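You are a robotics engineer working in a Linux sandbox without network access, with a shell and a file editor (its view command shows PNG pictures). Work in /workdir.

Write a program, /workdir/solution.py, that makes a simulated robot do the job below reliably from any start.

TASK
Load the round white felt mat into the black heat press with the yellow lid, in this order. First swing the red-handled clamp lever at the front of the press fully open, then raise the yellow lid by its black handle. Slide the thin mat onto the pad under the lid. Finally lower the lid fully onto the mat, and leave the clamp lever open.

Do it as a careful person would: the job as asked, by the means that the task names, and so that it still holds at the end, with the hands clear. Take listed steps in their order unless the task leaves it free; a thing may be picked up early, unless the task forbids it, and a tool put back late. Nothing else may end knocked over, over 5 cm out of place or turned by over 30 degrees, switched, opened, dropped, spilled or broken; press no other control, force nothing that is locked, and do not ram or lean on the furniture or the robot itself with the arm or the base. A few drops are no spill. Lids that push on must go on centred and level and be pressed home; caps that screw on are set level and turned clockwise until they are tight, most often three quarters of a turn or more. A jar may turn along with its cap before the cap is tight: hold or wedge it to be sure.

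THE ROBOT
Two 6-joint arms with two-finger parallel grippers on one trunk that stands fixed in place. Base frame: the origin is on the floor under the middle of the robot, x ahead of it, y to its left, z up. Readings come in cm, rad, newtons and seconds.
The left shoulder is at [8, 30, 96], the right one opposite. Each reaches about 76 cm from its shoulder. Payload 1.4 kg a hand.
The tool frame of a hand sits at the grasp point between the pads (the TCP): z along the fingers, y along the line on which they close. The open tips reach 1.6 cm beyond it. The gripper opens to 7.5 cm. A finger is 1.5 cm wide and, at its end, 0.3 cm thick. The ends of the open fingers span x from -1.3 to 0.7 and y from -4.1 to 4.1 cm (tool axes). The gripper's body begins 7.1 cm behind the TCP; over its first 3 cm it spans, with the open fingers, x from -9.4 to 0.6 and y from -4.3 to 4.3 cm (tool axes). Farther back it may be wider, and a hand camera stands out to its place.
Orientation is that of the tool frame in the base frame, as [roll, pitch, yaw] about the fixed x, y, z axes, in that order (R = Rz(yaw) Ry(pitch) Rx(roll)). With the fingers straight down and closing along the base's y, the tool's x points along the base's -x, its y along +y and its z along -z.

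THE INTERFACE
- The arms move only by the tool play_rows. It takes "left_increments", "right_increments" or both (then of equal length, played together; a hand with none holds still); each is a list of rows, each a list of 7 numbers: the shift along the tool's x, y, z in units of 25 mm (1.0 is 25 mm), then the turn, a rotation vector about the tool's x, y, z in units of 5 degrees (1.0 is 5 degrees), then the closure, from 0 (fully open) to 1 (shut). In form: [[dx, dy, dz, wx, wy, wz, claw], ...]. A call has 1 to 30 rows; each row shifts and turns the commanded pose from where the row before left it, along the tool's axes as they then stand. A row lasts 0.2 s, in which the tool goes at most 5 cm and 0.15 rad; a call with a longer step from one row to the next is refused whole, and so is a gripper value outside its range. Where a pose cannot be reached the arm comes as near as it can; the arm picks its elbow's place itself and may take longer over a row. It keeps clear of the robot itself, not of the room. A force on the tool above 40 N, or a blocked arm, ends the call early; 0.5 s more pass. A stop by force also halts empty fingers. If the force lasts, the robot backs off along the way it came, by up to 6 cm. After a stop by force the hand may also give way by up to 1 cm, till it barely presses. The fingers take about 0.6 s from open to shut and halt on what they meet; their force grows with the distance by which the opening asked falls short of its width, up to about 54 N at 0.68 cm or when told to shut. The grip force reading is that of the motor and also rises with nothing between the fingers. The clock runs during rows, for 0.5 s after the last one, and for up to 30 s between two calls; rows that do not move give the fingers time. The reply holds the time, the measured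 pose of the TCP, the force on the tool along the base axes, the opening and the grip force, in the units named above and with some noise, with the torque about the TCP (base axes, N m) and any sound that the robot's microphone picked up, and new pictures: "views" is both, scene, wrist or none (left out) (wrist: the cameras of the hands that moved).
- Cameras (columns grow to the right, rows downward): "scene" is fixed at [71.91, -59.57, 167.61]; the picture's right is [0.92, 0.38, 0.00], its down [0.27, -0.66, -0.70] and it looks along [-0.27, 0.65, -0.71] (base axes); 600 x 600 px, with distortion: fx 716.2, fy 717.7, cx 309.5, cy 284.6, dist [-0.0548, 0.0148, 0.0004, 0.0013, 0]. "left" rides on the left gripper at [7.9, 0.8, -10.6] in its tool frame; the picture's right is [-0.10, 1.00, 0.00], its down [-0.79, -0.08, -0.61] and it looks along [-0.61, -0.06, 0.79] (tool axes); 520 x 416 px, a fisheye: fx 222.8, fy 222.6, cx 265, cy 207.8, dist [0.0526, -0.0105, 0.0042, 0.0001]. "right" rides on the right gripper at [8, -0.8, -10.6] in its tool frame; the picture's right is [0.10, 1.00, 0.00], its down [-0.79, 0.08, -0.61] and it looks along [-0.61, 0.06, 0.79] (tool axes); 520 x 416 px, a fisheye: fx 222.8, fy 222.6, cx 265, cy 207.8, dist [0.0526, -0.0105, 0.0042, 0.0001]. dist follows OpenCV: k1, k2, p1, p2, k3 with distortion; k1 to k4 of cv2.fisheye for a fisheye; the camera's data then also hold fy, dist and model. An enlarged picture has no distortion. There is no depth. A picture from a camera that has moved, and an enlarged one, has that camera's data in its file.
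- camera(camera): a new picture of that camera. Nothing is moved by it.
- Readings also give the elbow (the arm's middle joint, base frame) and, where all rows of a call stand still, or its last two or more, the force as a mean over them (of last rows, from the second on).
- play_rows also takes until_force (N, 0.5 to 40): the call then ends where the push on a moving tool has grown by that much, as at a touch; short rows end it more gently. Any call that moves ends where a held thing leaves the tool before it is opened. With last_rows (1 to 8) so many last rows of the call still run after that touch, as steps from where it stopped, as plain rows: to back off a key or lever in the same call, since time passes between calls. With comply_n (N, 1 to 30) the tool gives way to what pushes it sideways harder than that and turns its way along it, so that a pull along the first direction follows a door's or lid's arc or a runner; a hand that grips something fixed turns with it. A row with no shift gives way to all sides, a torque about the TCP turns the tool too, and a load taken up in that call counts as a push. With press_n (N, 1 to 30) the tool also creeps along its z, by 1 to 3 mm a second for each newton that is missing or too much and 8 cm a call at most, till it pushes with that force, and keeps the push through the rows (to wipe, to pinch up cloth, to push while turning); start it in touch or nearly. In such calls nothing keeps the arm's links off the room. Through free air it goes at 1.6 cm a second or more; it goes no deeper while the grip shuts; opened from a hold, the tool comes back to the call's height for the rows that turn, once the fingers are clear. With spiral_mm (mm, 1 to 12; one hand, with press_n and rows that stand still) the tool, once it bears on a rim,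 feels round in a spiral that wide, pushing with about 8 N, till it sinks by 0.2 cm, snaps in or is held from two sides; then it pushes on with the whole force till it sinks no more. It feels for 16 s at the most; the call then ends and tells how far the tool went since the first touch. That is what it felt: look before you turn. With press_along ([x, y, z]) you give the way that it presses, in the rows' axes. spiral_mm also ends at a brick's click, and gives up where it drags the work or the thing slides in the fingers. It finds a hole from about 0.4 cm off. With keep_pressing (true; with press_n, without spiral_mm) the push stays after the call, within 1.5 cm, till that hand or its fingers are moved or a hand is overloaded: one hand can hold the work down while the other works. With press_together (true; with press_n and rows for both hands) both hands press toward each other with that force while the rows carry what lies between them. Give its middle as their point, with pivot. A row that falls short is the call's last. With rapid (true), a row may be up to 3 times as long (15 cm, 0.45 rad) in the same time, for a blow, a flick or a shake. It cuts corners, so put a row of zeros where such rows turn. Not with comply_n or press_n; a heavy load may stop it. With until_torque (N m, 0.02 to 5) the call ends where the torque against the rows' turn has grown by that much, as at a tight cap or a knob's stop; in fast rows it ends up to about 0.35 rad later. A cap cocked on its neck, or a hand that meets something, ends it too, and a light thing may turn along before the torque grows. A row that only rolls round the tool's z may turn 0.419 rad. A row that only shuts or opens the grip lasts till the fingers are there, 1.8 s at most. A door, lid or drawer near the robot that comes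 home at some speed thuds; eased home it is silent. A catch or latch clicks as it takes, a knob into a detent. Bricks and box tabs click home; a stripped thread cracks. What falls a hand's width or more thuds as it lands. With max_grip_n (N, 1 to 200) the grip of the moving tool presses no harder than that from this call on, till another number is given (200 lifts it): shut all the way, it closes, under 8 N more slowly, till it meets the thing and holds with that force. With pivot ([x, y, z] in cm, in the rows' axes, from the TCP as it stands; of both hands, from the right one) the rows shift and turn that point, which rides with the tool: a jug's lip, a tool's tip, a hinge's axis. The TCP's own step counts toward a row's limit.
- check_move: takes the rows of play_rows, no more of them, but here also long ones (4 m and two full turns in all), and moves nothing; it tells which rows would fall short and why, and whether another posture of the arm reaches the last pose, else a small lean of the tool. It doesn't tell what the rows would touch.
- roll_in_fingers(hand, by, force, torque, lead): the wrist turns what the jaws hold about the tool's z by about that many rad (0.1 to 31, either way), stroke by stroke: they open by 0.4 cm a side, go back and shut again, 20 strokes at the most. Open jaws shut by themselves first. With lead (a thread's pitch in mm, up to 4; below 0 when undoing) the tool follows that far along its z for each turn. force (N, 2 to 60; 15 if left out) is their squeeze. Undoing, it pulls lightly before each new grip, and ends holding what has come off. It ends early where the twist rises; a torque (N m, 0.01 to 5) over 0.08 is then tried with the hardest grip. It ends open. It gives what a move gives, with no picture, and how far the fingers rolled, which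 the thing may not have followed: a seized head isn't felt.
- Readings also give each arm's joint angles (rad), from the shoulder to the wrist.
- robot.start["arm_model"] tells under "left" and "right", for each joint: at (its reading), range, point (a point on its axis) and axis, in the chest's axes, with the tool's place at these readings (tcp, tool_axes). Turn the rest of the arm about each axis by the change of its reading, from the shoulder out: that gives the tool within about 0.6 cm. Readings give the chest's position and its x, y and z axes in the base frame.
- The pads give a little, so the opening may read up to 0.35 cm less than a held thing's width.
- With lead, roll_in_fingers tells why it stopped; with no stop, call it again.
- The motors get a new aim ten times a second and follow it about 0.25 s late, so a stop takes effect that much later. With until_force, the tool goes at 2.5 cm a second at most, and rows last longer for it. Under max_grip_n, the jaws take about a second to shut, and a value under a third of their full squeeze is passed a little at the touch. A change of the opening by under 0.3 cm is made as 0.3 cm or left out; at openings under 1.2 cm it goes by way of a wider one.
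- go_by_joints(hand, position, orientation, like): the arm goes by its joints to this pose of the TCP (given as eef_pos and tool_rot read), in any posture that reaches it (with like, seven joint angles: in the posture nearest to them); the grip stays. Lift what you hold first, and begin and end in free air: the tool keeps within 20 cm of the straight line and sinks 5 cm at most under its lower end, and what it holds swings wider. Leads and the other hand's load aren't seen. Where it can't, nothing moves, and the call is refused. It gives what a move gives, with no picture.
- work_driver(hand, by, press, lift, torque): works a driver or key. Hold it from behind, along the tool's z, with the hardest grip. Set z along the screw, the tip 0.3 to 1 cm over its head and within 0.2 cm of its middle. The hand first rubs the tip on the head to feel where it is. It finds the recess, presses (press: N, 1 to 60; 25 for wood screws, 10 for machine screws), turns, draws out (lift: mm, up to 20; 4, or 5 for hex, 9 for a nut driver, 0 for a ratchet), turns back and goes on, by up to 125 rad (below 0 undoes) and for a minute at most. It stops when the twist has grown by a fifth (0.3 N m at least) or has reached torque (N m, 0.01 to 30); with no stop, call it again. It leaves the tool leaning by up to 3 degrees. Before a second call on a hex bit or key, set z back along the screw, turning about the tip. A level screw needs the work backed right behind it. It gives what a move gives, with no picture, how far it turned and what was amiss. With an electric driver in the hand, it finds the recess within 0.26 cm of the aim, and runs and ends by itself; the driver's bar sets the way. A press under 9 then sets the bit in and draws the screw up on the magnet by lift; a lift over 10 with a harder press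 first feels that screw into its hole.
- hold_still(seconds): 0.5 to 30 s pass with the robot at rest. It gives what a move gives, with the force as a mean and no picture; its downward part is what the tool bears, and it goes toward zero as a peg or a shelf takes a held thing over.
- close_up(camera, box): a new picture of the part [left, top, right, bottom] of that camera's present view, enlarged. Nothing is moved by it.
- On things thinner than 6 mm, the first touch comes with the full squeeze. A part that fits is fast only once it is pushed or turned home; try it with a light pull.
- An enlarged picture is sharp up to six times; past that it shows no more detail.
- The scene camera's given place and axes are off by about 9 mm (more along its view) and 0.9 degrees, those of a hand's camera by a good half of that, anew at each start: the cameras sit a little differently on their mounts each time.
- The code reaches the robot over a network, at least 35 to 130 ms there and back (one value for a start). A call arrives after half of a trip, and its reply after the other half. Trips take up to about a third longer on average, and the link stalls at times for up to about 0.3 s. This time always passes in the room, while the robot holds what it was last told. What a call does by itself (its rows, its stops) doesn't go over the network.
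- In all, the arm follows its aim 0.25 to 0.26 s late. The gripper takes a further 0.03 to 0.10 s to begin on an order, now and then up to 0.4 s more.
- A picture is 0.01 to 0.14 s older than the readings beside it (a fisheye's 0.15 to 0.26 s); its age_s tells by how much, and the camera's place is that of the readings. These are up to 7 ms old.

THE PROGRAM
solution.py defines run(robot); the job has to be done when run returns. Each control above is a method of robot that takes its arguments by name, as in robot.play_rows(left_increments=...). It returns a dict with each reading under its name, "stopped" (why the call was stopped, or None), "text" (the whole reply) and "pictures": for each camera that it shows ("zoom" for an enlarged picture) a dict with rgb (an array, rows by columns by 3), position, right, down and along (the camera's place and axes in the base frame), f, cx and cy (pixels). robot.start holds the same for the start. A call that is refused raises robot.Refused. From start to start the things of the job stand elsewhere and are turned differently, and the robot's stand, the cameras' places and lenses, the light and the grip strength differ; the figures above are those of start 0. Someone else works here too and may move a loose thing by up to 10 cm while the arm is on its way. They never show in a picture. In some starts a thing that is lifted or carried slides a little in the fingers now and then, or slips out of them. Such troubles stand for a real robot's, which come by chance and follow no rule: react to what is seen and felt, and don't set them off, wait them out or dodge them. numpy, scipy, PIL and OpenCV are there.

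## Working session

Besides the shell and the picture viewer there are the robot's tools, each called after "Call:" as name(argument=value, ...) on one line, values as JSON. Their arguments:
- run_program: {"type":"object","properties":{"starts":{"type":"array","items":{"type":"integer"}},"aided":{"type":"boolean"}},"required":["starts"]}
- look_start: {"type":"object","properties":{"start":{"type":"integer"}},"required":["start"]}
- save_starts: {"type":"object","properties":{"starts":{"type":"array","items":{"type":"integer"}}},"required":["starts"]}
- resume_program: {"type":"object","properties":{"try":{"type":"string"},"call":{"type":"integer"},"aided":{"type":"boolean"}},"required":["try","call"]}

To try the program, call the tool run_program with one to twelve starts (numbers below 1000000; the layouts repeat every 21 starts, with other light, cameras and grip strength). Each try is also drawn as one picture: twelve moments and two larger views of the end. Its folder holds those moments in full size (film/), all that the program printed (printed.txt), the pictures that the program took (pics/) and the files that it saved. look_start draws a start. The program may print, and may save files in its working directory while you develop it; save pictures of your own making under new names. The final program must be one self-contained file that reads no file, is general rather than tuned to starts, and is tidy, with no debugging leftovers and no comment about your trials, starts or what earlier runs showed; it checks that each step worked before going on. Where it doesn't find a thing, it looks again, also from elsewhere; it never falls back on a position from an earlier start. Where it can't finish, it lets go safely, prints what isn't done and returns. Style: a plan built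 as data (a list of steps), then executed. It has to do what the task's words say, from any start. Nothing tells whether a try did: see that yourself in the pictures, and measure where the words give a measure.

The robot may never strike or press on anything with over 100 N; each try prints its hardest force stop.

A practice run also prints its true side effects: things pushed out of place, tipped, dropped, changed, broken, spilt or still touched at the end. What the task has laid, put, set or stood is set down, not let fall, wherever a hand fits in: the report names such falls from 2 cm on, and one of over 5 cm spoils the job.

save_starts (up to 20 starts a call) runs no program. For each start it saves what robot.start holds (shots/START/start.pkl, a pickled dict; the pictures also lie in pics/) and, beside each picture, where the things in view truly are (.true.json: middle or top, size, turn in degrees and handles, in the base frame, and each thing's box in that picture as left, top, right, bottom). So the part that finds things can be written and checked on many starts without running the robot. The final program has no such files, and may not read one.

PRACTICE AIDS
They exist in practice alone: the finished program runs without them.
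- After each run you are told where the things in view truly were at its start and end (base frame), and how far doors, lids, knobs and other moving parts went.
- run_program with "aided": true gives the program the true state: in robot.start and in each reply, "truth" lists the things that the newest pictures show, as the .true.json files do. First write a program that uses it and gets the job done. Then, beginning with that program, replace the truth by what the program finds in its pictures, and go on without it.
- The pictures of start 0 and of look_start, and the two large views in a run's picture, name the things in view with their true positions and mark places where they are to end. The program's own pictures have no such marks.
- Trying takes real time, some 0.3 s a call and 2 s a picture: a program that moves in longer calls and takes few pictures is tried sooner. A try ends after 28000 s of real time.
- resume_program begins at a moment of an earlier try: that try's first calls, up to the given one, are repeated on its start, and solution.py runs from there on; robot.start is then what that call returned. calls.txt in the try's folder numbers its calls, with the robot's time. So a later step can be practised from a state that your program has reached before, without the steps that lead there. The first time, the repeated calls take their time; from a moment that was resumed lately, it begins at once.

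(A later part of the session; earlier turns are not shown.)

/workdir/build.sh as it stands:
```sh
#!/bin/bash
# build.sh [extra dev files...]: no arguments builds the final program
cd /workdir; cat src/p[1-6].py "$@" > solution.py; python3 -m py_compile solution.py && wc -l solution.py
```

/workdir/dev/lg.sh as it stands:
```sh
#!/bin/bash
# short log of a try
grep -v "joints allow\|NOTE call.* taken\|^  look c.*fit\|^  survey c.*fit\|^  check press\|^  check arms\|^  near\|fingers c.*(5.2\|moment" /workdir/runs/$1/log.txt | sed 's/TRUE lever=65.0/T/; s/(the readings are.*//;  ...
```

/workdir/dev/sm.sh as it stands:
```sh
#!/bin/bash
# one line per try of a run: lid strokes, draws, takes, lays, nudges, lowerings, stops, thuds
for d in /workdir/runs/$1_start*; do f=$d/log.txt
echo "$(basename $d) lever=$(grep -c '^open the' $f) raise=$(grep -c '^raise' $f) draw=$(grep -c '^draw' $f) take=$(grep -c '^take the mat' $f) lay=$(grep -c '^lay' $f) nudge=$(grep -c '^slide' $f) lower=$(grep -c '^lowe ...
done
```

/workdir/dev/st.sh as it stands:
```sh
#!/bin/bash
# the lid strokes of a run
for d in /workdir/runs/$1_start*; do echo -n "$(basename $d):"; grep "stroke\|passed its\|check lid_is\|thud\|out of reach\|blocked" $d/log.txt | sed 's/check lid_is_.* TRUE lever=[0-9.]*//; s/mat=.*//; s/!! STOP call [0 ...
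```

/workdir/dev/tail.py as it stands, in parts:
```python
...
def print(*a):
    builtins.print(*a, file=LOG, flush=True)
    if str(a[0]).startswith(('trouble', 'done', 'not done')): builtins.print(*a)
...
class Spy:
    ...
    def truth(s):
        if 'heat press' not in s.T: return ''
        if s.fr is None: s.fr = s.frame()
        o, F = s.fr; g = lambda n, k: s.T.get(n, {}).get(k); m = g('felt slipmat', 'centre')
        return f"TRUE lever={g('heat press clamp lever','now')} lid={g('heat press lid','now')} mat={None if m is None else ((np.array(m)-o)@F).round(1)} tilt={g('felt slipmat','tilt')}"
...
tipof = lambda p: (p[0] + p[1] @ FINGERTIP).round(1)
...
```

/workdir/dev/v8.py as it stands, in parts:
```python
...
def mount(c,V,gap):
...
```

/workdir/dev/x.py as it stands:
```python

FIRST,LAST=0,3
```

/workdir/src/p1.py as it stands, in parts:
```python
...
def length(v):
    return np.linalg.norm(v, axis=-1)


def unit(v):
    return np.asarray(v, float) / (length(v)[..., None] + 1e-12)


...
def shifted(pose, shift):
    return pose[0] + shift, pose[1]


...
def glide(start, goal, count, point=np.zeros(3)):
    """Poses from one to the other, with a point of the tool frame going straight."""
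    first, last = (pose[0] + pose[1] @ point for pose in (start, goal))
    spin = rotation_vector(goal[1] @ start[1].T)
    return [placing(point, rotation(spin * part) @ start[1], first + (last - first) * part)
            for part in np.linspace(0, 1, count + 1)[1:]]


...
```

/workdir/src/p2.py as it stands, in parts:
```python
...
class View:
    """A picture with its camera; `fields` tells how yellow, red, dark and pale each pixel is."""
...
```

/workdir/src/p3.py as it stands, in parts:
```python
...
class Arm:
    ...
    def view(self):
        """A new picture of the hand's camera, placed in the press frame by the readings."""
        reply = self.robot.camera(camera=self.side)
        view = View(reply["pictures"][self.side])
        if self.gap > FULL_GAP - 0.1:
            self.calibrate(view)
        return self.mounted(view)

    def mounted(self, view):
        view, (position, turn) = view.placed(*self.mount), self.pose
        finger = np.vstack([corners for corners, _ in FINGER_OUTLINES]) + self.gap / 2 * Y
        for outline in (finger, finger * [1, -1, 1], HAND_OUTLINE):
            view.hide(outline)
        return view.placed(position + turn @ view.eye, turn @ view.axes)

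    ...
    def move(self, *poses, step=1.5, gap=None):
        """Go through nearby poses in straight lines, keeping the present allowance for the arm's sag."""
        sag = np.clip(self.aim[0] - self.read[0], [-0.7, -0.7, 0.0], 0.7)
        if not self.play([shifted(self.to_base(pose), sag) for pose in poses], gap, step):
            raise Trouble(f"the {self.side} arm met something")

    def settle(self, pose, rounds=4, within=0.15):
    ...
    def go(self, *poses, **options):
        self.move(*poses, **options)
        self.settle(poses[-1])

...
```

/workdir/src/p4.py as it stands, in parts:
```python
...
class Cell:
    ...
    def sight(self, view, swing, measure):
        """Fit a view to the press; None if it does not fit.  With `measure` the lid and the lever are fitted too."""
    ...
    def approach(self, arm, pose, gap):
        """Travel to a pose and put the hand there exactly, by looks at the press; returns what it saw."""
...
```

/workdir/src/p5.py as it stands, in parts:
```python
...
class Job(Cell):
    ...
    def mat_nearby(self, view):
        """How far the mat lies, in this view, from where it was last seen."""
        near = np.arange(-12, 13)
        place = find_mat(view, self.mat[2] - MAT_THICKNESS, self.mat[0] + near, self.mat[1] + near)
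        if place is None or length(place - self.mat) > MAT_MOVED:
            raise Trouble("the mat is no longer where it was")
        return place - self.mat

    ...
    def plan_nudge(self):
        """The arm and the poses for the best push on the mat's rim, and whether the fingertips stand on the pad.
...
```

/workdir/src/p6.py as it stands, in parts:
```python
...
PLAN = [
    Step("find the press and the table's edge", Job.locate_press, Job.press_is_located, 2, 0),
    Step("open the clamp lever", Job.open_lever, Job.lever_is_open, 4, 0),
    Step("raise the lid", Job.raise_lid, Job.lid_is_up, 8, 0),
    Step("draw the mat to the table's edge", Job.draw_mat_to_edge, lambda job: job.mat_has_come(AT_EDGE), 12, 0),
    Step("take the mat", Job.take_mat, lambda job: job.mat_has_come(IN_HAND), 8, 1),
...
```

Call:
run_program(starts=[25,29,22,40,31,15,21,12], aided=true)

```text
start 25: the program ran to its end; ended at 307 s after 206 calls; force stops 0; side effects: none; picture: runs/045_start25/film.png
truly, at the start (base frame, cm): heat press clamp lever middle [57.0, -18.0, 95.8], turned to -0.0 degrees (shut 0.0, open 65.0); heat press lid middle [67.1, -7.8, 89.9], turned to -0.0 degrees (shut 0.0, open 65.0); felt slipmat middle [45.0, 3.7, 80.1], turned -37.0 degrees; board wiper middle [33.9, 19.8, 81.5], turned 135.0 degrees; heat press temperature knob middle [59.8, -21.5, 83.7], turned to -0.0 degrees (shut -135.0, open 135.0); sprung clamp tongue middle [58.3, -16.6, 90.0], slid to 0.22 (shut 0.0, open 0.5); heat press switch middle [63.2, -25.2, 83.1], turned to -18.0 degrees (shut -18.0, open 18.0); desk fan speed dial middle [54.1, 21.6, 84.7], turned to 0.0 degrees (shut 0.0, open 120.0); desk fan middle [59.0, 26.5, 99.9], turned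 -45.0 degrees; desk fan vanes middle [56.1, 23.6, 106.5], turned to -0.1 degrees (shut 0.0, open 180.0); fan cord middle [63.6, 42.1, 83.8]; fan plug middle [64.9, 46.5, 97.0], turned -45.0 degrees; heat press middle [69.3, -5.7, 88.0], turned -45.0 degrees
truly, at the end (base frame, cm): heat press clamp lever middle [52.0, -23.0, 89.3], turned to 65.0 degrees (shut 0.0, open 65.0); heat press lid middle [67.1, -7.8, 90.0], turned to 0.2 degrees (shut 0.0, open 65.0); felt slipmat middle [66.7, -6.9, 87.3], turned -67.0 degrees; heat press pad top [67.2, -7.8, 87.2], turned -45.0 degrees; board wiper middle [33.9, 19.8, 81.5], turned 135.0 degrees; desk fan vanes middle [56.1, 23.6, 106.5], turned to -0.1 degrees (shut 0.0, open 180.0); desk fan speed dial middle [54.1, 21.6, 84.7], turned to 0.0 degrees (shut 0.0, open 120.0); desk fan middle [59.0, 26.5, 99.9], turned -45.0 degrees; sprung clamp tongue middle [58.3, -16.6, 90.3], slid to -0.0 (shut 0.0, open 0.5); heat press temperature knob middle [59.8, -21.5, 83.7], turned to 0.0 degrees (shut -135.0, open 135.0); heat press switch middle [63.2, -25.2, 83.1], turned to -18.0 degrees (shut -18.0, open 18.0); fan cord middle [63.6, 42.1, 83.8]
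truly, parts that move: heat press clamp lever turns from 0 (shut) to 65 (open) degrees: -0 at the start, -0 to 65 on the way, 65 at the end; heat press lid turns from 0 (shut) to 65 (open) degrees: -0 at the start, -0 to 54.3 on the way, 0.2 at the end; heat press temperature knob turns from -135 (shut) to 135 (open) degrees: -0 at the start, -0 to -0 on the way, 0 at the end; sprung clamp tongue slides from 0 (shut) to 5 (open) mm: 2.2 at the start, -0 to 2.2 on the way, -0 at the end; heat press switch turns from -18 (shut) to 18 (open) degrees: -18 at the start, -18 to -18 on the way, -18 at the end; desk fan speed dial turns from 0 (shut) to 120 (open) degrees: 0 at the start, 0 to 0 on the way, 0 at the end; desk fan vanes turns from 0 (shut) to 180 (open) degrees: -0.1 at the start, -0.1 to -0.1 on the way, -0.1 at the end
done: the mat lies on the pad, the lid is down and the clamp lever is open

start 29: the program ran to its end; ended at 313 s after 223 calls; force stops 0; side effects: none; picture: runs/045_start29/film.png
truly, at the start (base frame, cm): heat press clamp lever middle [60.5, -14.4, 95.8], turned to -0.0 degrees (shut 0.0, open 65.0); heat press lid middle [70.7, -4.3, 89.9], turned to -0.0 degrees (shut 0.0, open 65.0); felt slipmat middle [46.7, 9.8, 80.1], turned 141.0 degrees; board wiper middle [37.5, 23.3, 81.5], turned 135.0 degrees; heat press temperature knob middle [63.3, -18.0, 83.7], turned to -0.0 degrees (shut -135.0, open 135.0); desk fan speed dial middle [57.6, 25.1, 84.7], turned to 0.0 degrees (shut 0.0, open 120.0); sprung clamp tongue middle [61.9, -13.1, 90.0], slid to 0.22 (shut 0.0, open 0.5); heat press switch middle [66.7, -21.7, 83.1], turned to -18.0 degrees (shut -18.0, open 18.0); desk fan middle [62.6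, 30.0, 99.9], turned -45.0 degrees; desk fan vanes middle [59.6, 27.1, 106.5], turned to 0.0 degrees (shut 0.0, open 180.0); fan cord middle [67.1, 45.6, 83.8]; fan plug middle [68.5, 50.1, 97.0], turned -45.0 degrees; heat press middle [72.8, -2.1, 88.0], turned -45.0 degrees
truly, at the end (base frame, cm): heat press clamp lever middle [55.5, -19.4, 89.3], turned to 65.0 degrees (shut 0.0, open 65.0); heat press lid middle [70.7, -4.3, 90.0], turned to 0.2 degrees (shut 0.0, open 65.0); felt slipmat middle [70.1, -4.3, 87.3], turned 119.0 degrees; heat press pad top [70.7, -4.2, 87.2], turned -45.0 degrees; board wiper middle [37.5, 23.3, 81.5], turned 135.0 degrees; desk fan vanes middle [59.6, 27.1, 106.5], turned to 0.0 degrees (shut 0.0, open 180.0); desk fan speed dial middle [57.6, 25.1, 84.7], turned to 0.0 degrees (shut 0.0, open 120.0); desk fan middle [62.6, 30.0, 99.9], turned -45.0 degrees; sprung clamp tongue middle [61.8, -13.1, 90.3], slid to -0.0 (shut 0.0, open 0.5); heat press temperature knob middle [63.3, -18.0, 83.7], turned to 0.0 degrees (shut -135.0, open 135.0)
truly, parts that move: heat press clamp lever turns from 0 (shut) to 65 (open) degrees: -0 at the start, -0 to 65 on the way, 65 at the end; heat press lid turns from 0 (shut) to 65 (open) degrees: -0 at the start, -0 to 53.8 on the way, 0.2 at the end; heat press temperature knob turns from -135 (shut) to 135 (open) degrees: -0 at the start, -0 to -0 on the way, 0 at the end; desk fan speed dial turns from 0 (shut) to 120 (open) degrees: 0 at the start, 0 to 0 on the way, 0 at the end; sprung clamp tongue slides from 0 (shut) to 5 (open) mm: 2.2 at the start, -0 to 2.2 on the way, -0 at the end; heat press switch turns from -18 (shut) to 18 (open) degrees: -18 at the start, -18 to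 -18 on the way, -18 at the end; desk fan vanes turns from 0 (shut) to 180 (open) degrees: 0 at the start, 0 to 0 on the way, 0 at the end
trouble: the mat is no longer where it was
done: the mat lies on the pad, the lid is down and the clamp lever is open

start 22: the program ran to its end; ended at 310 s after 204 calls; force stops 1, the hardest at 40 N; side effects: none; picture: runs/045_start22/film.png
truly, at the start (base frame, cm): heat press clamp lever middle [60.5, -14.4, 95.8], turned to -0.0 degrees (shut 0.0, open 65.0); heat press lid middle [70.7, -4.3, 89.9], turned to -0.0 degrees (shut 0.0, open 65.0); felt slipmat middle [46.4, 4.7, 80.1], turned -46.0 degrees; board wiper middle [37.5, 23.3, 81.5], turned 135.0 degrees; heat press temperature knob middle [63.3, -18.0, 83.7], turned to -0.0 degrees (shut -135.0, open 135.0); desk fan speed dial middle [57.6, 25.1, 84.7], turned to 0.0 degrees (shut 0.0, open 120.0); sprung clamp tongue middle [61.9, -13.1, 90.0], slid to 0.22 (shut 0.0, open 0.5); heat press switch middle [66.7, -21.7, 83.1], turned to -18.0 degrees (shut -18.0, open 18.0); desk fan middle [62.6, 30.0, 99.9], turned -45.0 degrees; desk fan vanes middle [59.6, 27.1, 106.5], turned to 0.0 degrees (shut 0.0, open 180.0); fan cord middle [67.1, 45.6, 83.8]; fan plug middle [68.5, 50.1, 97.0], turned -45.0 degrees; heat press middle [72.8, -2.1, 88.0], turned -45.0 degrees
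truly, at the end (base frame, cm): heat press clamp lever middle [55.5, -19.4, 89.3], turned to 65.0 degrees (shut 0.0, open 65.0); heat press lid middle [70.7, -4.3, 90.0], turned to 0.2 degrees (shut 0.0, open 65.0); felt slipmat middle [70.2, -3.9, 87.4], turned -68.0 degrees; heat press pad top [70.7, -4.2, 87.2], turned -45.0 degrees; board wiper middle [37.5, 23.3, 81.5], turned 135.0 degrees; desk fan vanes middle [59.6, 27.1, 106.5], turned to 0.0 degrees (shut 0.0, open 180.0); desk fan speed dial middle [57.6, 25.1, 84.7], turned to 0.0 degrees (shut 0.0, open 120.0); desk fan middle [62.6, 30.0, 99.9], turned -45.0 degrees; sprung clamp tongue middle [61.8, -13.1, 90.3], slid to -0.0 (shut 0.0, open 0.5); heat press temperature knob middle [63.3, -18.0, 83.7], turned to 0.0 degrees (shut -135.0, open 135.0)
truly, parts that move: heat press clamp lever turns from 0 (shut) to 65 (open) degrees: -0 at the start, -0 to 65 on the way, 65 at the end; heat press lid turns from 0 (shut) to 65 (open) degrees: -0 at the start, -0 to 54.7 on the way, 0.2 at the end; heat press temperature knob turns from -135 (shut) to 135 (open) degrees: -0 at the start, -0 to -0 on the way, 0 at the end; desk fan speed dial turns from 0 (shut) to 120 (open) degrees: 0 at the start, 0 to 0 on the way, 0 at the end; sprung clamp tongue slides from 0 (shut) to 5 (open) mm: 2.2 at the start, -0 to 2.2 on the way, -0 at the end; heat press switch turns from -18 (shut) to 18 (open) degrees: -18 at the start, -18 to -18 on the way, -18 at the end; desk fan vanes turns from 0 (shut) to 180 (open) degrees: 0 at the start, 0 to 0 on the way, 0 at the end
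done: the mat lies on the pad, the lid is down and the clamp lever is open

start 40: the program ran to its end; ended at 392 s after 285 calls; force stops 1, the hardest at 40 N; side effects: none; picture: runs/045_start40/film.png
truly, at the start (base frame, cm): heat press clamp lever middle [60.5, -14.4, 95.8], turned to -0.0 degrees (shut 0.0, open 65.0); heat press lid middle [70.7, -4.3, 89.9], turned to -0.0 degrees (shut 0.0, open 65.0); felt slipmat middle [48.4, 9.5, 80.1], turned -145.0 degrees; board wiper middle [37.5, 23.3, 81.5], turned 135.0 degrees; heat press temperature knob middle [63.3, -18.0, 83.7], turned to -0.0 degrees (shut -135.0, open 135.0); desk fan speed dial middle [57.6, 25.1, 84.7], turned to 0.0 degrees (shut 0.0, open 120.0); sprung clamp tongue middle [61.9, -13.1, 90.0], slid to 0.22 (shut 0.0, open 0.5); desk fan middle [62.6, 30.0, 99.9], turned -45.0 degrees; desk fan vanes middle [59.6, 27.1, 106.5], turned to 0.0 degrees (shut 0.0, open 180.0); fan cord middle [67.1, 45.6, 83.8]; fan plug middle [68.5, 50.1, 97.0], turned -45.0 degrees; heat press middle [72.8, -2.1, 88.0], turned -45.0 degrees
truly, at the end (base frame, cm): heat press clamp lever middle [55.5, -19.4, 89.3], turned to 65.0 degrees (shut 0.0, open 65.0); heat press lid middle [70.7, -4.3, 90.0], turned to 0.3 degrees (shut 0.0, open 65.0); felt slipmat middle [70.5, -3.2, 87.4], turned -165.0 degrees; heat press pad top [70.7, -4.2, 87.2], turned -45.0 degrees; board wiper middle [37.5, 23.3, 81.5], turned 135.0 degrees; desk fan vanes middle [59.6, 27.1, 106.5], turned to 0.0 degrees (shut 0.0, open 180.0); desk fan speed dial middle [57.6, 25.1, 84.7], turned to 0.0 degrees (shut 0.0, open 120.0); desk fan middle [62.6, 30.0, 99.9], turned -45.0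 degrees; sprung clamp tongue middle [61.8, -13.1, 90.4], slid to -0.0 (shut 0.0, open 0.5); heat press temperature knob middle [63.3, -18.0, 83.7], turned to 0.0 degrees (shut -135.0, open 135.0)
truly, parts that move: heat press clamp lever turns from 0 (shut) to 65 (open) degrees: -0 at the start, -0 to 65 on the way, 65 at the end; heat press lid turns from 0 (shut) to 65 (open) degrees: -0 at the start, -0 to 56 on the way, 0.3 at the end; heat press temperature knob turns from -135 (shut) to 135 (open) degrees: -0 at the start, -0 to -0 on the way, 0 at the end; desk fan speed dial turns from 0 (shut) to 120 (open) degrees: 0 at the start, 0 to 0 on the way, 0 at the end; sprung clamp tongue slides from 0 (shut) to 5 (open) mm: 2.2 at the start, -0 to 2.2 on the way, -0 at the end; desk fan vanes turns from 0 (shut) to 180 (open) degrees: 0 at the start, 0 to 0 on the way, 0 at the end; heat press switch turns from -18 (shut) to 18 (open) degrees: -18 at the start, -18 to -18 on the way, -18 at the end
done: the mat lies on the pad, the lid is down and the clamp lever is open

start 31: the program ran to its end; ended at 260 s after 173 calls; force stops 0; side effects: none; picture: runs/045_start31/film.png
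truly, at the start (base frame, cm): heat press clamp lever middle [37.6, -53.0, 95.8], turned to -0.0 degrees (shut 0.0, open 65.0); heat press lid middle [51.9, -53.0, 89.9], turned to -0.0 degrees (shut 0.0, open 65.0); felt slipmat middle [41.3, -29.0, 80.1], turned -175.0 degrees; heat press switch middle [36.8, -62.5, 83.1], turned to -18.0 degrees (shut -18.0, open 18.0); heat press temperature knob middle [37.0, -57.5, 83.7], turned to -0.0 degrees (shut -135.0, open 135.0); sprung clamp tongue middle [39.5, -53.0, 90.0], slid to 0.22 (shut 0.0, open 0.5); side plate middle [54.0, 57.8, 92.0], turned 90.0 degrees; heat press middle [55.0, -53.0, 88.0], turned -90.0 degrees; board wiper middle [48.0, -10.0, 81.5], turned 90.0 degrees; top tea unit drawer middle [54.9, 67.5, 78.7], slid to 0.0 (shut 0.0, open 47.5); guitar tuner button middle [33.5, -100.2, 99.1], slid to -0.0 (shut 0.0, open 0.3); side plate middle [75.0, 57.8, 92.0], turned 90.0 degrees
truly, at the end (base frame, cm): heat press clamp lever middle [30.5, -53.0, 89.3], turned to 65.0 degrees (shut 0.0, open 65.0); heat press lid middle [51.9, -53.0, 90.0], turned to 0.2 degrees (shut 0.0, open 65.0); felt slipmat middle [51.8, -52.6, 87.4], turned 156.0 degrees; sponge middle [32.0, 54.8, 92.6]; sprung clamp tongue middle [39.5, -53.0, 90.3], slid to -0.0 (shut 0.0, open 0.5); heat press temperature knob middle [37.0, -57.5, 83.7], turned to 0.0 degrees (shut -135.0, open 135.0); board wiper middle [48.0, -10.0, 81.5], turned 90.0 degrees; heat press switch middle [36.8, -62.5, 83.1], turned to -18.0 degrees (shut -18.0, open 18.0); side plate middle [54.0, 57.8, 92.0], turned 90.0 degrees; desk fan speed dial middle [63.5, -23.0, 84.7], turned to 0.0 degrees (shut 0.0, open 120.0); heat press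 middle [55.0, -53.0, 88.0], turned -90.0 degrees; desk fan vanes middle [66.3, -23.0, 106.5], turned to 0.0 degrees (shut 0.0, open 180.0)
truly, parts that move: heat press clamp lever turns from 0 (shut) to 65 (open) degrees: -0 at the start, -0 to 65 on the way, 65 at the end; heat press lid turns from 0 (shut) to 65 (open) degrees: -0 at the start, -0 to 56.3 on the way, 0.2 at the end; heat press switch turns from -18 (shut) to 18 (open) degrees: -18 at the start, -18 to -18 on the way, -18 at the end; heat press temperature knob turns from -135 (shut) to 135 (open) degrees: -0 at the start, -0 to -0 on the way, 0 at the end; sprung clamp tongue slides from 0 (shut) to 5 (open) mm: 2.2 at the start, -0 to 2.2 on the way, -0 at the end; top tea unit drawer slides from 0 (shut) to 475 (open) mm: 0 at the start, 0 to 0 on the way, 0 at the end; guitar tuner button slides from 0 (shut) to 3 (open) mm: -0 at the start, -0 to -0 on the way, -0 at the end; desk fan speed dial turns from 0 (shut) to 120 (open) degrees: 0 at the start, 0 to 0 on the way, 0 at the end
done: the mat lies on the pad, the lid is down and the clamp lever is open

start 15: the program ran to its end; ended at 258 s after 181 calls; force stops 1, the hardest at 40 N; side effects: none; picture: runs/045_start15/film.png
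truly, at the start (base frame, cm): heat press clamp lever middle [37.6, -53.0, 95.8], turned to -0.0 degrees (shut 0.0, open 65.0); heat press lid middle [51.9, -53.0, 89.9], turned to -0.0 degrees (shut 0.0, open 65.0); felt slipmat middle [47.6, -27.7, 80.1], turned -8.0 degrees; heat press switch middle [36.8, -62.5, 83.1], turned to -18.0 degrees (shut -18.0, open 18.0); heat press temperature knob middle [37.0, -57.5, 83.7], turned to -0.0 degrees (shut -135.0, open 135.0); sprung clamp tongue middle [39.5, -53.0, 90.0], slid to 0.22 (shut 0.0, open 0.5); side plate middle [54.0, 57.8, 92.0], turned 90.0 degrees; heat press middle [55.0, -53.0, 88.0], turned -90.0 degrees; top tea unit drawer middle [54.9, 67.5, 78.7], slid to 0.0 (shut 0.0, open 47.5); board wiper middle [48.0, -10.0, 81.5], turned 90.0 degrees; guitar tuner button middle [33.5, -100.2, 99.1], slid to -0.0 (shut 0.0, open 0.3); side plate middle [75.0, 57.8, 92.0], turned 90.0 degrees; slice of bread middle [75.1, 57.8, 92.3]
truly, at the end (base frame, cm): heat press clamp lever middle [30.5, -53.0, 89.3], turned to 65.0 degrees (shut 0.0, open 65.0); heat press lid middle [51.9, -53.0, 89.9], turned to 0.2 degrees (shut 0.0, open 65.0); felt slipmat middle [52.0, -52.7, 87.3], turned -37.0 degrees; sponge middle [32.0, 54.8, 92.6]; sprung clamp tongue middle [39.5, -53.0, 90.3], slid to -0.0 (shut 0.0, open 0.5); heat press temperature knob middle [37.1, -57.5, 83.7], turned to 0.0 degrees (shut -135.0, open 135.0); board wiper middle [48.0, -10.0, 81.5], turned 90.0 degrees; heat press switch middle [36.8, -62.5, 83.1], turned to -18.0 degrees (shut -18.0, open 18.0); side plate middle [54.0, 57.8, 92.0], turned 90.0 degrees; heat press middle [55.0, -53.0, 88.0], turned -90.0 degrees; desk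 fan speed dial middle [63.5, -23.0, 84.7], turned to 0.0 degrees (shut 0.0, open 120.0); desk fan vanes middle [66.3, -23.0, 106.5], turned to 0.0 degrees (shut 0.0, open 180.0)
truly, parts that move: heat press clamp lever turns from 0 (shut) to 65 (open) degrees: -0 at the start, -0 to 65 on the way, 65 at the end; heat press lid turns from 0 (shut) to 65 (open) degrees: -0 at the start, -0 to 54.2 on the way, 0.2 at the end; heat press switch turns from -18 (shut) to 18 (open) degrees: -18 at the start, -18 to -18 on the way, -18 at the end; heat press temperature knob turns from -135 (shut) to 135 (open) degrees: -0 at the start, -0 to -0 on the way, 0 at the end; sprung clamp tongue slides from 0 (shut) to 5 (open) mm: 2.2 at the start, -0 to 2.2 on the way, -0 at the end; top tea unit drawer slides from 0 (shut) to 475 (open) mm: 0 at the start, 0 to 0 on the way, 0 at the end; guitar tuner button slides from 0 (shut) to 3 (open) mm: -0 at the start, -0 to -0 on the way, -0 at the end; desk fan speed dial turns from 0 (shut) to 120 (open) degrees: 0 at the start, 0 to 0 on the way, 0 at the end
trouble: the right arm met something
trouble: the right arm was stopped on its way
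trouble: the mat is no longer where it was
done: the mat lies on the pad, the lid is down and the clamp lever is open

start 21: the program ran to its end; ended at 308 s after 211 calls; force stops 0; side effects: none; picture: runs/045_start21/film.png
truly, at the start (base frame, cm): heat press clamp lever middle [57.0, -18.0, 95.8], turned to -0.0 degrees (shut 0.0, open 65.0); heat press lid middle [67.1, -7.8, 89.9], turned to -0.0 degrees (shut 0.0, open 65.0); felt slipmat middle [44.0, 5.7, 80.1], turned -127.0 degrees; board wiper middle [33.9, 19.8, 81.5], turned 135.0 degrees; heat press temperature knob middle [59.8, -21.5, 83.7], turned to -0.0 degrees (shut -135.0, open 135.0); sprung clamp tongue middle [58.3, -16.6, 90.0], slid to 0.22 (shut 0.0, open 0.5); heat press switch middle [63.2, -25.2, 83.1], turned to -18.0 degrees (shut -18.0, open 18.0); desk fan speed dial middle [54.1, 21.5, 84.7], turned to 0.0 degrees (shut 0.0, open 120.0); desk fan middle [59.0, 26.5, 99.9], turned -45.0 degrees; desk fan vanes middle [56.1, 23.6, 106.5], turned to 0.0 degrees (shut 0.0, open 180.0); fan cord middle [63.6, 42.1, 83.8]; fan plug middle [64.9, 46.5, 97.0], turned -45.0 degrees; heat press middle [69.3, -5.7, 88.0], turned -45.0 degrees
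truly, at the end (base frame, cm): heat press clamp lever middle [52.0, -23.0, 89.3], turned to 65.0 degrees (shut 0.0, open 65.0); heat press lid middle [67.1, -7.8, 90.0], turned to 0.2 degrees (shut 0.0, open 65.0); felt slipmat middle [67.0, -7.6, 87.4], turned -152.0 degrees; heat press pad top [67.2, -7.8, 87.2], turned -45.0 degrees; board wiper middle [33.9, 19.8, 81.5], turned 135.0 degrees; desk fan vanes middle [56.1, 23.6, 106.5], turned to 0.0 degrees (shut 0.0, open 180.0); desk fan speed dial middle [54.1, 21.5, 84.7], turned to 0.0 degrees (shut 0.0, open 120.0); desk fan middle [59.0, 26.5, 99.9], turned -45.0 degrees; sprung clamp tongue middle [58.3, -16.6, 90.3], slid to -0.0 (shut 0.0, open 0.5); heat press temperature knob middle [59.8, -21.5, 83.7], turned to 0.0 degrees (shut -135.0, open 135.0); fan plug middle [64.9, 46.5, 97.0], turned -45.0 degrees; fan cord middle [63.6, 42.1, 83.8]
truly, parts that move: heat press clamp lever turns from 0 (shut) to 65 (open) degrees: -0 at the start, -0 to 65 on the way, 65 at the end; heat press lid turns from 0 (shut) to 65 (open) degrees: -0 at the start, -0 to 54.7 on the way, 0.2 at the end; heat press temperature knob turns from -135 (shut) to 135 (open) degrees: -0 at the start, -0 to -0 on the way, 0 at the end; sprung clamp tongue slides from 0 (shut) to 5 (open) mm: 2.2 at the start, -0 to 2.2 on the way, -0 at the end; heat press switch turns from -18 (shut) to 18 (open) degrees: -18 at the start, -18 to -18 on the way, -18 at the end; desk fan speed dial turns from 0 (shut) to 120 (open) degrees: 0 at the start, 0 to 0 on the way, 0 at the end; desk fan vanes turns from 0 (shut) to 180 (open) degrees: 0 at the start, 0 to 0 on the way, 0 at the end
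done: the mat lies on the pad, the lid is down and the clamp lever is open

start 12: the program ran to its end; ended at 292 s after 197 calls; force stops 0; side effects: none; picture: runs/045_start12/film.png
truly, at the start (base frame, cm): heat press clamp lever middle [57.0, -10.9, 95.8], turned to -0.0 degrees (shut 0.0, open 65.0); heat press lid middle [67.1, -0.8, 89.9], turned to -0.0 degrees (shut 0.0, open 65.0); felt slipmat middle [41.0, 8.2, 80.1], turned -117.0 degrees; board wiper middle [33.9, 26.9, 81.5], turned 135.0 degrees; desk fan speed dial middle [54.1, 28.6, 84.7], turned to 0.0 degrees (shut 0.0, open 120.0); heat press temperature knob middle [59.8, -14.5, 83.7], turned to -0.0 degrees (shut -135.0, open 135.0); heat press switch middle [63.2, -18.2, 83.1], turned to -18.0 degrees (shut -18.0, open 18.0); sprung clamp tongue middle [58.3, -9.6, 90.0], slid to 0.22 (shut 0.0, open 0.5); desk fan middle [59.0, 33.6, 99.9], turned -45.0 degrees; desk fan vanes middle [56.1, 30.6, 106.5], turned to 0.0 degrees (shut 0.0, open 180.0); fan cord middle [63.6, 49.1, 83.8]; fan plug middle [64.9, 53.6, 97.0], turned -45.0 degrees; heat press middle [69.3, 1.4, 88.0], turned -45.0 degrees
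truly, at the end (base frame, cm): heat press clamp lever middle [52.0, -15.9, 89.3], turned to 65.0 degrees (shut 0.0, open 65.0); heat press lid middle [67.1, -0.8, 89.9], turned to 0.1 degrees (shut 0.0, open 65.0); felt slipmat middle [66.0, -0.6, 87.3], turned -144.0 degrees; heat press pad top [67.2, -0.7, 87.2], turned -45.0 degrees; board wiper middle [33.9, 26.9, 81.5], turned 135.0 degrees; desk fan vanes middle [56.1, 30.6, 106.5], turned to 0.0 degrees (shut 0.0, open 180.0); desk fan speed dial middle [54.1, 28.6, 84.7], turned to 0.0 degrees (shut 0.0, open 120.0); desk fan middle [59.0, 33.6, 99.9], turned -45.0 degrees; sprung clamp tongue middle [58.3, -9.6, 90.3], slid to -0.0 (shut 0.0, open 0.5); heat press temperature knob middle [59.8, -14.5, 83.7], turned to 0.0 degrees (shut -135.0, open 135.0); heat press switch middle [63.2, -18.2, 83.1], turned to -18.0 degrees (shut -18.0, open 18.0); fan plug middle [64.9, 53.6, 97.0], turned -45.0 degrees
truly, parts that move: heat press clamp lever turns from 0 (shut) to 65 (open) degrees: -0 at the start, -0 to 65 on the way, 65 at the end; heat press lid turns from 0 (shut) to 65 (open) degrees: -0 at the start, -0 to 56.2 on the way, 0.1 at the end; desk fan speed dial turns from 0 (shut) to 120 (open) degrees: 0 at the start, 0 to 0 on the way, 0 at the end; heat press temperature knob turns from -135 (shut) to 135 (open) degrees: -0 at the start, -0 to -0 on the way, 0 at the end; heat press switch turns from -18 (shut) to 18 (open) degrees: -18 at the start, -18 to -18 on the way, -18 at the end; sprung clamp tongue slides from 0 (shut) to 5 (open) mm: 2.2 at the start, -0 to 2.2 on the way, -0 at the end; desk fan vanes turns from 0 (shut) to 180 (open) degrees: 0 at the start, 0 to 0 on the way,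 0 at the end
done: the mat lies on the pad, the lid is down and the clamp lever is open
```

```bash
cd /workdir; dev/sm.sh 045 | cut -c1-200; dev/st.sh 045; grep -c leant runs/045*/log.txt | tr '\n' ' '; dev/lg.sh 045_start15 | grep -n -B6 -A6 "trouble" | cut -c1-170
```

```text
045_start12 lever=1 raise=3 draw=1 take=1 lay=1 nudge=2 lower=1 force=0 slip=0 reach=0 thud=0 nofit=0 up= lever=65.0 lid=56.2  end= lever=65.0 lid=0.1 mat=[-0.7  0.9  7.3]
045_start15 lever=1 raise=3 draw=2 take=1 lay=1 nudge=2 lower=1 force=1 slip=0 reach=1 thud=0 nofit=3 up= lever=65.0 lid=54.1  end= lever=65.0 lid=0.2 mat=[0.  0.3 7.3]
045_start21 lever=1 raise=3 draw=1 take=1 lay=1 nudge=2 lower=1 force=0 slip=0 reach=0 thud=0 nofit=4 up= lever=65.0 lid=54.6  end= lever=65.0 lid=0.2 mat=[0.  0.3 7.4]
045_start22 lever=1 raise=3 draw=1 take=1 lay=1 nudge=3 lower=1 force=1 slip=0 reach=0 thud=0 nofit=0 up= lever=65.0 lid=54.7  end= lever=65.0 lid=0.2 mat=[-0.1  0.6  7.4]
045_start25 lever=1 raise=3 draw=1 take=1 lay=1 nudge=2 lower=1 force=0 slip=0 reach=0 thud=0 nofit=3 up= lever=65.0 lid=54.2  end= lever=65.0 lid=0.2 mat=[0.3 1.  7.3]
045_start29 lever=1 raise=3 draw=2 take=1 lay=1 nudge=3 lower=1 force=0 slip=0 reach=0 thud=0 nofit=0 up= lever=65.0 lid=53.7  end= lever=65.0 lid=0.2 mat=[-0.5  0.4  7.3]
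045_start31 lever=1 raise=2 draw=1 take=1 lay=1 nudge=2 lower=2 force=0 slip=0 reach=0 thud=0 nofit=1 up= lever=65.0 lid=56.3  end= lever=65.0 lid=0.2 mat=[-0.2  0.4  7.4]
045_start40 lever=1 raise=3 draw=2 take=1 lay=1 nudge=5 lower=1 force=1 slip=0 reach=0 thud=0 nofit=1 up= lever=65.0 lid=56.0  end= lever=65.0 lid=0.3 mat=[0.6 0.8 7.4]
045_start12: -0.0 | r (-60,0) [ 0. 31.42] 28.0 | l (-60,0) [28.28 58. ] BLOCK23 52.2 | l (-60,0) [52.23 58. ] BLOCK11 56.2 55.6 | l (-60,0) [55.89 0. ] 0.1 
045_start15: -0.0 | r (-60,4) [ 0. 53.17] REACH 49.7 | r (-60,-10) [49.42 58. ] STOP2 49.7 | r (-60,-10) [50.35 58. ] 54.1 53.6 | r (-68,0) [54. 0.] 0.2 
045_start21: -0.0 | r (-60,0) [ 0. 38.67] 35.9 | l (-60,-10) [35.86 58. ] BLOCK20 49.4 | l (-60,-10) [49.34 58. ] BLOCK13 54.6 54.1 | l (-60,0) [53.9 0. ] BLOCK10 0.2 
045_start22: -0.0 | r (-75,-10) [ 0.37 31.58] STOP19 20.3 | l (-68,-15) [20.53 58. ] BLOCK27 49.7 | l (-60,-15) [49.77 58. ] BLOCK13 54.7 53.9 | l (-75,-10) [53.85 0. ] BLOCK10 0.2 
045_start25: -0.0 | r (-60,0) [ 0. 41.08] 35.7 | l (-60,-10) [35.83 58. ] BLOCK20 48.0 | l (-60,0) [47.87 58. ] BLOCK14 54.2 53.6 | l (-60,0) [53.59 0. ] 0.2 
045_start29: -0.0 | r (-60,0) [ 0. 29.] 25.6 | l (-60,-15) [26.38 58. ] BLOCK24 46.2 | l (-60,-10) [46.61 58. ] BLOCK14 53.7 53.1 | l (-68,0) [53.44 0. ] BLOCK11 0.2 
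045_start31: -0.0 | r (-60,4) [ 0. 50.75] 47.6 | r (-60,-10) [47.27 58. ] 56.3 55.8 | r (-52,-10) [55.26 9.59] 8.6 | r (-60,0) [7.44 0. ] 0.2 
045_start40: -0.0 | r (-68,-10) [ 0. 33.83] STOP20 27.1 | l (-60,-10) [25.46 58. ] BLOCK25 51.3 | l (-60,-15) [50.28 58. ] BLOCK12 56.0 54.6 | l (-68,-10) [54.46 0. ] 0.3 
runs/045_start12/log.txt:0 runs/045_start15/log.txt:0 runs/045_start21/log.txt:0 runs/045_start22/log.txt:0 runs/045_start25/log.txt:0 runs/045_start29/log.txt:0 runs/045_start31/log.txt:0 runs/045_start40/log.txt:0 7-  check lever_is_open True lid=0.0 lever=65.0 T lid=-0.0 mat=[-4.4 25.3  0.1]
8-  check lid_is_up False lid=0.0 lever=65.0 T lid=-0.0 mat=[-4.4 25.3  0.1]
9-raise the lid
10-  stroke right (-60,4) [ 0.   53.17]
11-  fingers c39 (0,) gap 2.08 at [-7.64  6.3  13.22]
12-   !! NOTE call 43 right hand out of reach, approached as far as the arm can: row 3 (row 3: the arm can't take that pose from this posture; short by 0
13:trouble: the right arm met something
14-  check raise_lid False lid=53.2 lever=65.0 T lid=49.7 mat=[-4.4 25.3  0.1]
15-  check lid_is_up False lid=49.4 lever=65.0 T lid=49.7 mat=[-4.4 25.3  0.1]
16-raise the lid
17-  stroke right (-60,-10) [49.42 58.  ]
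18-   !! STOP call 49 stopped in row 2 (right hand): the force on the tool passed its limit at 40 N 
19:trouble: the right arm was stopped on its way
20-  check raise_lid False lid=49.4 lever=65.0 T lid=49.7 mat=[-4.4 25.3  0.1]
21-  survey c53 None
22-  check lid_is_up False lid=50.4 lever=65.0 T lid=49.7 mat=[-4.4 25.3  0.1]
23-raise the lid
24-  stroke right (-60,-10) [50.35 58.  ]
25-  fingers c68 (0,) gap 2.16 at [ 1.5   6.36 30.26]
26-  -> c72 t=107.8 Fmax=27 lid=55.5 held=None
27-  survey c73 None
28-  check lid_is_up True lid=54.7 lever=65.0 T lid=54.1 mat=[-4.4 25.3  0.1]
29-  mat [-4.19 25.    0.3 ] T lid=54.1 mat=[-4.4 25.3  0.1]
30-draw the mat to the table's edge
31:trouble: the mat is no longer where it was
32-  check draw_mat_to_edge False lid=54.7 lever=65.0 T lid=54.1 mat=[-8.4 28.5  0.1]
33-  mat [-8.38 28.77  0.3 ] T lid=54.1 mat=[-8.4 28.5  0.1]
34-draw the mat to the table's edge
35-  wiped to [-18.7  23.8   1.3] for [-18.6  23.7   0.3]
36-  -> c102 t=144.4 Fmax=7 lid=54.7 held=None
37-  mat [-17.21  24.39   0.3 ] T lid=54.1 mat=[-17.1  24.3   0.1]
```

```bash
cd /workdir; grep "^  mat \[\|^slide\|wiped\|^  nudge\|trouble" runs/045_start40/log.txt | grep -v "0.3 \]" | uniq | sed 's/TRUE lever=65.0 lid=[0-9.]*//; s/ tilt=0//' | awk '/^slide/{getline; print; next} /^  nudge/{next} {print}' | cut -c1-110; grep -B8 -A3 trouble runs/045_start29/log.txt | cut -c1-170
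```

```text
  wiped to [-18.4  24.4   0.9] for [-18.9  23.9   0.3]
  wiped to [-18.6  24.4   1. ] for [-18.9  24.    0.3]
  mat [-2.36  7.07  7.5 ]  mat=[-2.6  7.3  7.3]
  nudge right (-60,36) [-3.5 17.7  6.6] [-2.8 11.4  6.6] outside
  mat [-2.74  8.16  7.5 ]  mat=[-2.7  7.8  7.3]
  nudge right (-60,36) [-3.9 18.8  6.6] [-3.1 11.4  6.6] outside
  mat [-2.63  8.1   7.5 ]  mat=[-2.6  7.8  7.3]
  nudge right (-60,36) [-3.8 18.7  6.6] [-3.  11.4  6.6] outside
  mat [-2.71  8.27  7.5 ]  mat=[-2.7  8.   7.3]
  nudge right (-60,36) [-3.8 18.9  6.6] [-3.  11.4  6.6] outside
  mat [-2.12  3.12  7.5 ]  mat=[-2.2  3.   7.3]
  nudge right (-70,36) [-9.1  9.9  7.2] [-6.   6.9  7.2] pad
  wiped to [-6.6  6.6  8.2] for [-6.   6.9  7.2]
  mat [0.76 0.67 7.5 ]  mat=[0.6 0.8 7.3]
  check lid_is_up True lid=54.2 lever=64.4 TRUE lever=65.0 lid=53.7 mat=[-7.  26.9  0.1] tilt=0
  look c84 l [ 1.  10.4 31.4](-71,21) fit 0.83 0.82 0.00 lid 54.1 lever 64.4 org [70.3 -4.1 81. ] tw [-1.9  2.1 -1.5]
  survey c85 fit 0.73 0.73 0.41 lid 54.2 lever 64.4
  mat [-7.25 26.28  0.3 ] TRUE lever=65.0 lid=53.7 mat=[-7.  26.9  0.1] tilt=0
draw the mat to the table's edge
  look c87 l [-13.1  26.7  15.4](-3,66) fit 0.92 0.91 0.00 lid 54.1 lever 64.4 org [70.8 -4.6 80.1] tw [-1.5  0.2 -0.6]
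  look c89 l [-10.1  26.1   9.3](-1,68) fit 0.86 0.98 0.00 lid 54.0 lever 64.4 org [70.9 -4.4 80.1] tw [-1.6  0.3 -0.2]
  near [-6.99 27.11  0.3 ] TRUE lever=65.0 lid=53.7 mat=[-7.  26.9  0.1] tilt=0
trouble: the mat is no longer where it was
  check draw_mat_to_edge False lid=54.2 lever=64.4 TRUE lever=65.0 lid=53.7 mat=[-12.6  22.8   0.1] tilt=0
  look c99 l [-8.3 27.5  5.7](1,68) fit 0.90 0.88 0.00 lid 54.2 lever 64.4 org [70.9 -4.7 80.3] tw [-1.3  0.3 -0.4]
  mat [-12.69  23.06   0.3 ] TRUE lever=65.0 lid=53.7 mat=[-12.6  22.8   0.1] tilt=0
```

```bash
cd /workdir; cat dev/mk.py; cat dev/y.py | head -30; grep -n -m1 -B4 -A14 "^slide" runs/045_start40/log.txt | cut -c1-170; sed -n '/stroke right (-60,4)/,/fingers c68/p' runs/045_start15/log.txt | cut -c1-420
```

```text
# mk.py try stand first last [extra code file]: write dev/x.py for a resume
import sys,pickle
t,st,a,b=sys.argv[1:5]
m=pickle.load(open(f'/workdir/runs/{t}/mounts.pkl','rb'))
s=f"\nFIRST,LAST={a},{b}; FRAME=FR['{st}']; MOUNTS={m!r}\n"
if len(sys.argv)>5: s+=open(sys.argv[5]).read()
open('/workdir/dev/x.py','w').write(s)
def run(robot):
    robot = Spy(robot); robot.fr = (np.array(FRAME[0]), np.array(FRAME[1]))
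    def step(gap, **k):
        r = robot.play_rows(right_increments=[[0,0,0,0,0,0,1-gap/7.5]], views='none', **k)
        robot.camera(camera='right'); r2 = robot.camera(camera='scene')
        print(gap, r['right_finger_gap'], r['right_gripper_force'], (np.array(r['right_eef_pos'])-FRAME[0])@np.array(FRAME[1]), robot.truth())
    for gap in (5.1, 3.6, 2.8, 2.0, 1.3, 0): step(gap, max_grip_n=12)
84-  fingers c151 (2.2,) gap 2.21 at [-6.98 12.45 10.76]
85-  -> c153 t=230.5 Fmax=8 lid=55.3 held=None
86-  look c154 r [-9.1 16.3 13.7](-65,13) fit 0.74 0.73 0.00 lid 55.3 lever 65.0 org [70.8 -4.1 79.9] tw [-0.2 -0.5 -0.3]
87-  mat [-2.36  7.07  7.5 ] TRUE lever=65.0 lid=55.8 mat=[-2.6  7.3  7.3] tilt=0
88:slide the mat to the middle of the pad
89-  nudge right (-60,36) [-3.5 17.7  6.6] [-2.8 11.4  6.6] outside
90-  look c156 r [-9.6 28.1 15.3](-62,36) fit 0.78 0.82 0.83 lid 55.5 lever 65.0 org [71.1 -4.4 80.4] tw [ 0.1  0.2 -0.5]
91-  look c158 r [-6.2 22.  14.6](-61,35) fit 0.74 0.92 0.65 lid 55.8 lever 65.0 org [71.2 -4.7 80.3] tw [-0.  -0.2 -0.3]
92-  near [-2.58  7.51  7.5 ] TRUE lever=65.0 lid=55.8 mat=[-2.6  7.3  7.3] tilt=0
93-  -> c177 t=257.9 Fmax=15 lid=55.3 held=None
94-  look c178 r [-5.8 16.5 13.3](-61,36) fit 0.69 0.91 0.52 lid 55.5 lever 65.0 org [71.  -4.5 80.4] tw [ 0.4 -0.2 -0.3]
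95-  mat [-2.74  8.16  7.5 ] TRUE lever=65.0 lid=55.6 mat=[-2.7  7.8  7.3] tilt=0
96-slide the mat to the middle of the pad
97-  nudge right (-60,36) [-3.9 18.8  6.6] [-3.1 11.4  6.6] outside
98-  look c180 r [-6.1 22.8 14.5](-59,36) fit 0.73 0.89 0.65 lid 55.7 lever 65.0 org [71.  -4.5 80.4] tw [ 0.3 -0.2 -0.4]
99-  near [-2.73  8.21  7.5 ] TRUE lever=65.0 lid=55.6 mat=[-2.7  7.8  7.3] tilt=0
100-  -> c200 t=280.1 Fmax=14 lid=55.3 held=None
101-  look c201 r [-5.6 16.9 13.2](-60,36) fit 0.68 0.96 0.52 lid 55.6 lever 65.0 org [71.  -4.5 80.3] tw [ 0.3 -0.4 -0.2]
102-  mat [-2.63  8.1   7.5 ] TRUE lever=65.0 lid=55.3 mat=[-2.6  7.8  7.3] tilt=0
  stroke right (-60,4) [ 0.   53.17]
  look c32 r [-11.   11.   22.5](-62,2) fit 0.88 0.87 0.00 lid -0.1 lever 65.0 org [ 51.3 -52.7  81.2] tw [ 0.6  1.6 -7.5]
  look c34 r [-10.1  11.1  14.1](-61,4) fit 0.62 0.72 0.38 lid -0.1 lever 64.8 org [ 51.4 -53.1  81.2] tw [ 1.   1.4 -7.4]
  fingers c39 (0,) gap 2.08 at [-7.64  6.3  13.22]
  fingers c42 (5.2,) gap 5.2 at [ 1.75  6.52 29.73]
   !! NOTE call 43 right hand out of reach, approached as far as the arm can: row 3 (row 3: the arm can't take that pose from this posture; short by 0.7 cm and 0.0 rad)
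trouble: the right arm met something
  check raise_lid False lid=53.2 lever=65.0 TRUE lever=65.0 lid=49.7 mat=[-4.4 25.3  0.1] tilt=0
  survey c47 fit 0.47 0.33 0.05 lid 50.3 lever 61.6
  look c48 r [ 2.7  9.2 31.5](-71,27) fit 0.86 0.84 0.00 lid 49.4 lever 65.0 org [ 51.4 -53.1  81.2] tw [ 1.   1.4 -7.4]
  check lid_is_up False lid=49.4 lever=65.0 TRUE lever=65.0 lid=49.7 mat=[-4.4 25.3  0.1] tilt=0
raise the lid
  stroke right (-60,-10) [49.42 58.  ]
   !! STOP call 49 stopped in row 2 (right hand): the force on the tool passed its limit at 40 N (the readings are from after the stop); the commanded pose is now the measured one
trouble: the right arm was stopped on its way
  check raise_lid False lid=49.4 lever=65.0 TRUE lever=65.0 lid=49.7 mat=[-4.4 25.3  0.1] tilt=0
  survey c53 None
  look c54 r [ 2.8  9.5 31.5](-70,27) fit 0.81 0.77 0.00 lid 50.4 lever 65.0 org [ 51.4 -53.1  81.2] tw [ 1.   1.4 -7.4]
  check lid_is_up False lid=50.4 lever=65.0 TRUE lever=65.0 lid=49.7 mat=[-4.4 25.3  0.1] tilt=0
raise the lid
  stroke right (-60,-10) [50.35 58.  ]
  look c56 r [-1.7 12.1 44.4](-60,14) fit 0.79 0.78 0.00 lid 50.3 lever 65.0 org [ 51.8 -52.7  77.2] tw [ 0.1 -1.2 -2.3]
  look c58 r [ 0.4 11.3 28.4](-64,18) fit 0.79 0.82 0.00 lid 50.1 lever 65.0 org [ 51.2 -52.8  80.3] tw [-0.3  2.7 -7.8]
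  look c64 r [-0.6 10.8 31.2](-62,15) fit 0.84 0.82 0.00 lid 50.2 lever 65.0 org [ 51.2 -52.8  80.4] tw [-0.2  2.7 -8.2]
  fingers c68 (0,) gap 2.16 at [ 1.5   6.36 30.26]
```

```bash
cd /workdir; cat > dev/y.py <<'E'
def centre_mat(self):
    arm, (over, first, last, clear), on_pad = self.plan_nudge()
    self.pushes += 1
    self.mat_nearby(self.approach(arm, over, 0))
    def shot(tag):
        r = self.robot.camera(camera=arm.side); v = arm.mounted(View(r['pictures'][arm.side])); seen = self.sight(v, 9, False)
        true = None
        if seen:
            turn = seen.view.axes @ arm.mount[1].T; true = tipof((seen.view.eye - turn @ arm.mount[0], turn))
        print('  shot', tag, 'c', self.robot.n, 'tip', tipof(arm.pose), 'by look', true, 'F', r.get(arm.side + '_force'), self.robot.truth())
    arm.go(first); shot('first')
    for pose in glide(first, last, int(length(last[0] - first[0]) / 1.8) + 1):
        arm.move(pose, step=0.7); print('   moved', tipof(arm.pose))
        arm.settle(pose, rounds=1); shot('glide')
    self.robot.camera(camera='scene')
    arm.move(shifted(last, unit(first[0] - last[0])), step=0.7); shot('back')
    arm.move(clear); shot('clear')
PLAN[6] = PLAN[6]._replace(act=centre_mat, tries=1)
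E
python3 dev/mk.py 045_start40 B 6 7 dev/y.py; ./build.sh dev/tail.py dev/x.py; grep -n camera runs/045_start15/calls.txt | awk '{print $1}' | cut -d: -f1 | tr '\n' ' '; ls runs/045_start15/pics/*.png | sed 's/.*\///' | tr '\n' ' '
```

```text
1509 solution.py
5 6 7 8 10 12 28 29 32 34 47 48 53 54 56 58 64 73 74 75 76 78 80 86 89 91 97 103 105 107 111 113 119 120 122 131 133 135 149 151 163 164 166 170 171 180 000_left.png 000_right.png 000_scene.png 006_scene.png 007_right.png 008_left.png 009_scene.png 012_right.png 014_right.png 034_scene.png 035_scene.png 039_right.png 041_right.png 057_scene.png 058_right.png 064_scene.png 065_right.png 068_right.png 070_right.png 077_right.png 088_scene.png 089_right.png 090_right.png 091_scene.png 094_right.png 096_right.png 103_right.png 106_right.png 108_right.png 115_right.png 122_right.png 125_right.png 127_right.png 131_right.png 134_right.png 141_right.png 142_scene.png 144_right.png 154_right.png 156_right.png 158_right.png 174_right.png 176_right.png 189_right.png 190_scene.png 192_right.png 196_right.png 197_scene.png 207_scene.png 
```

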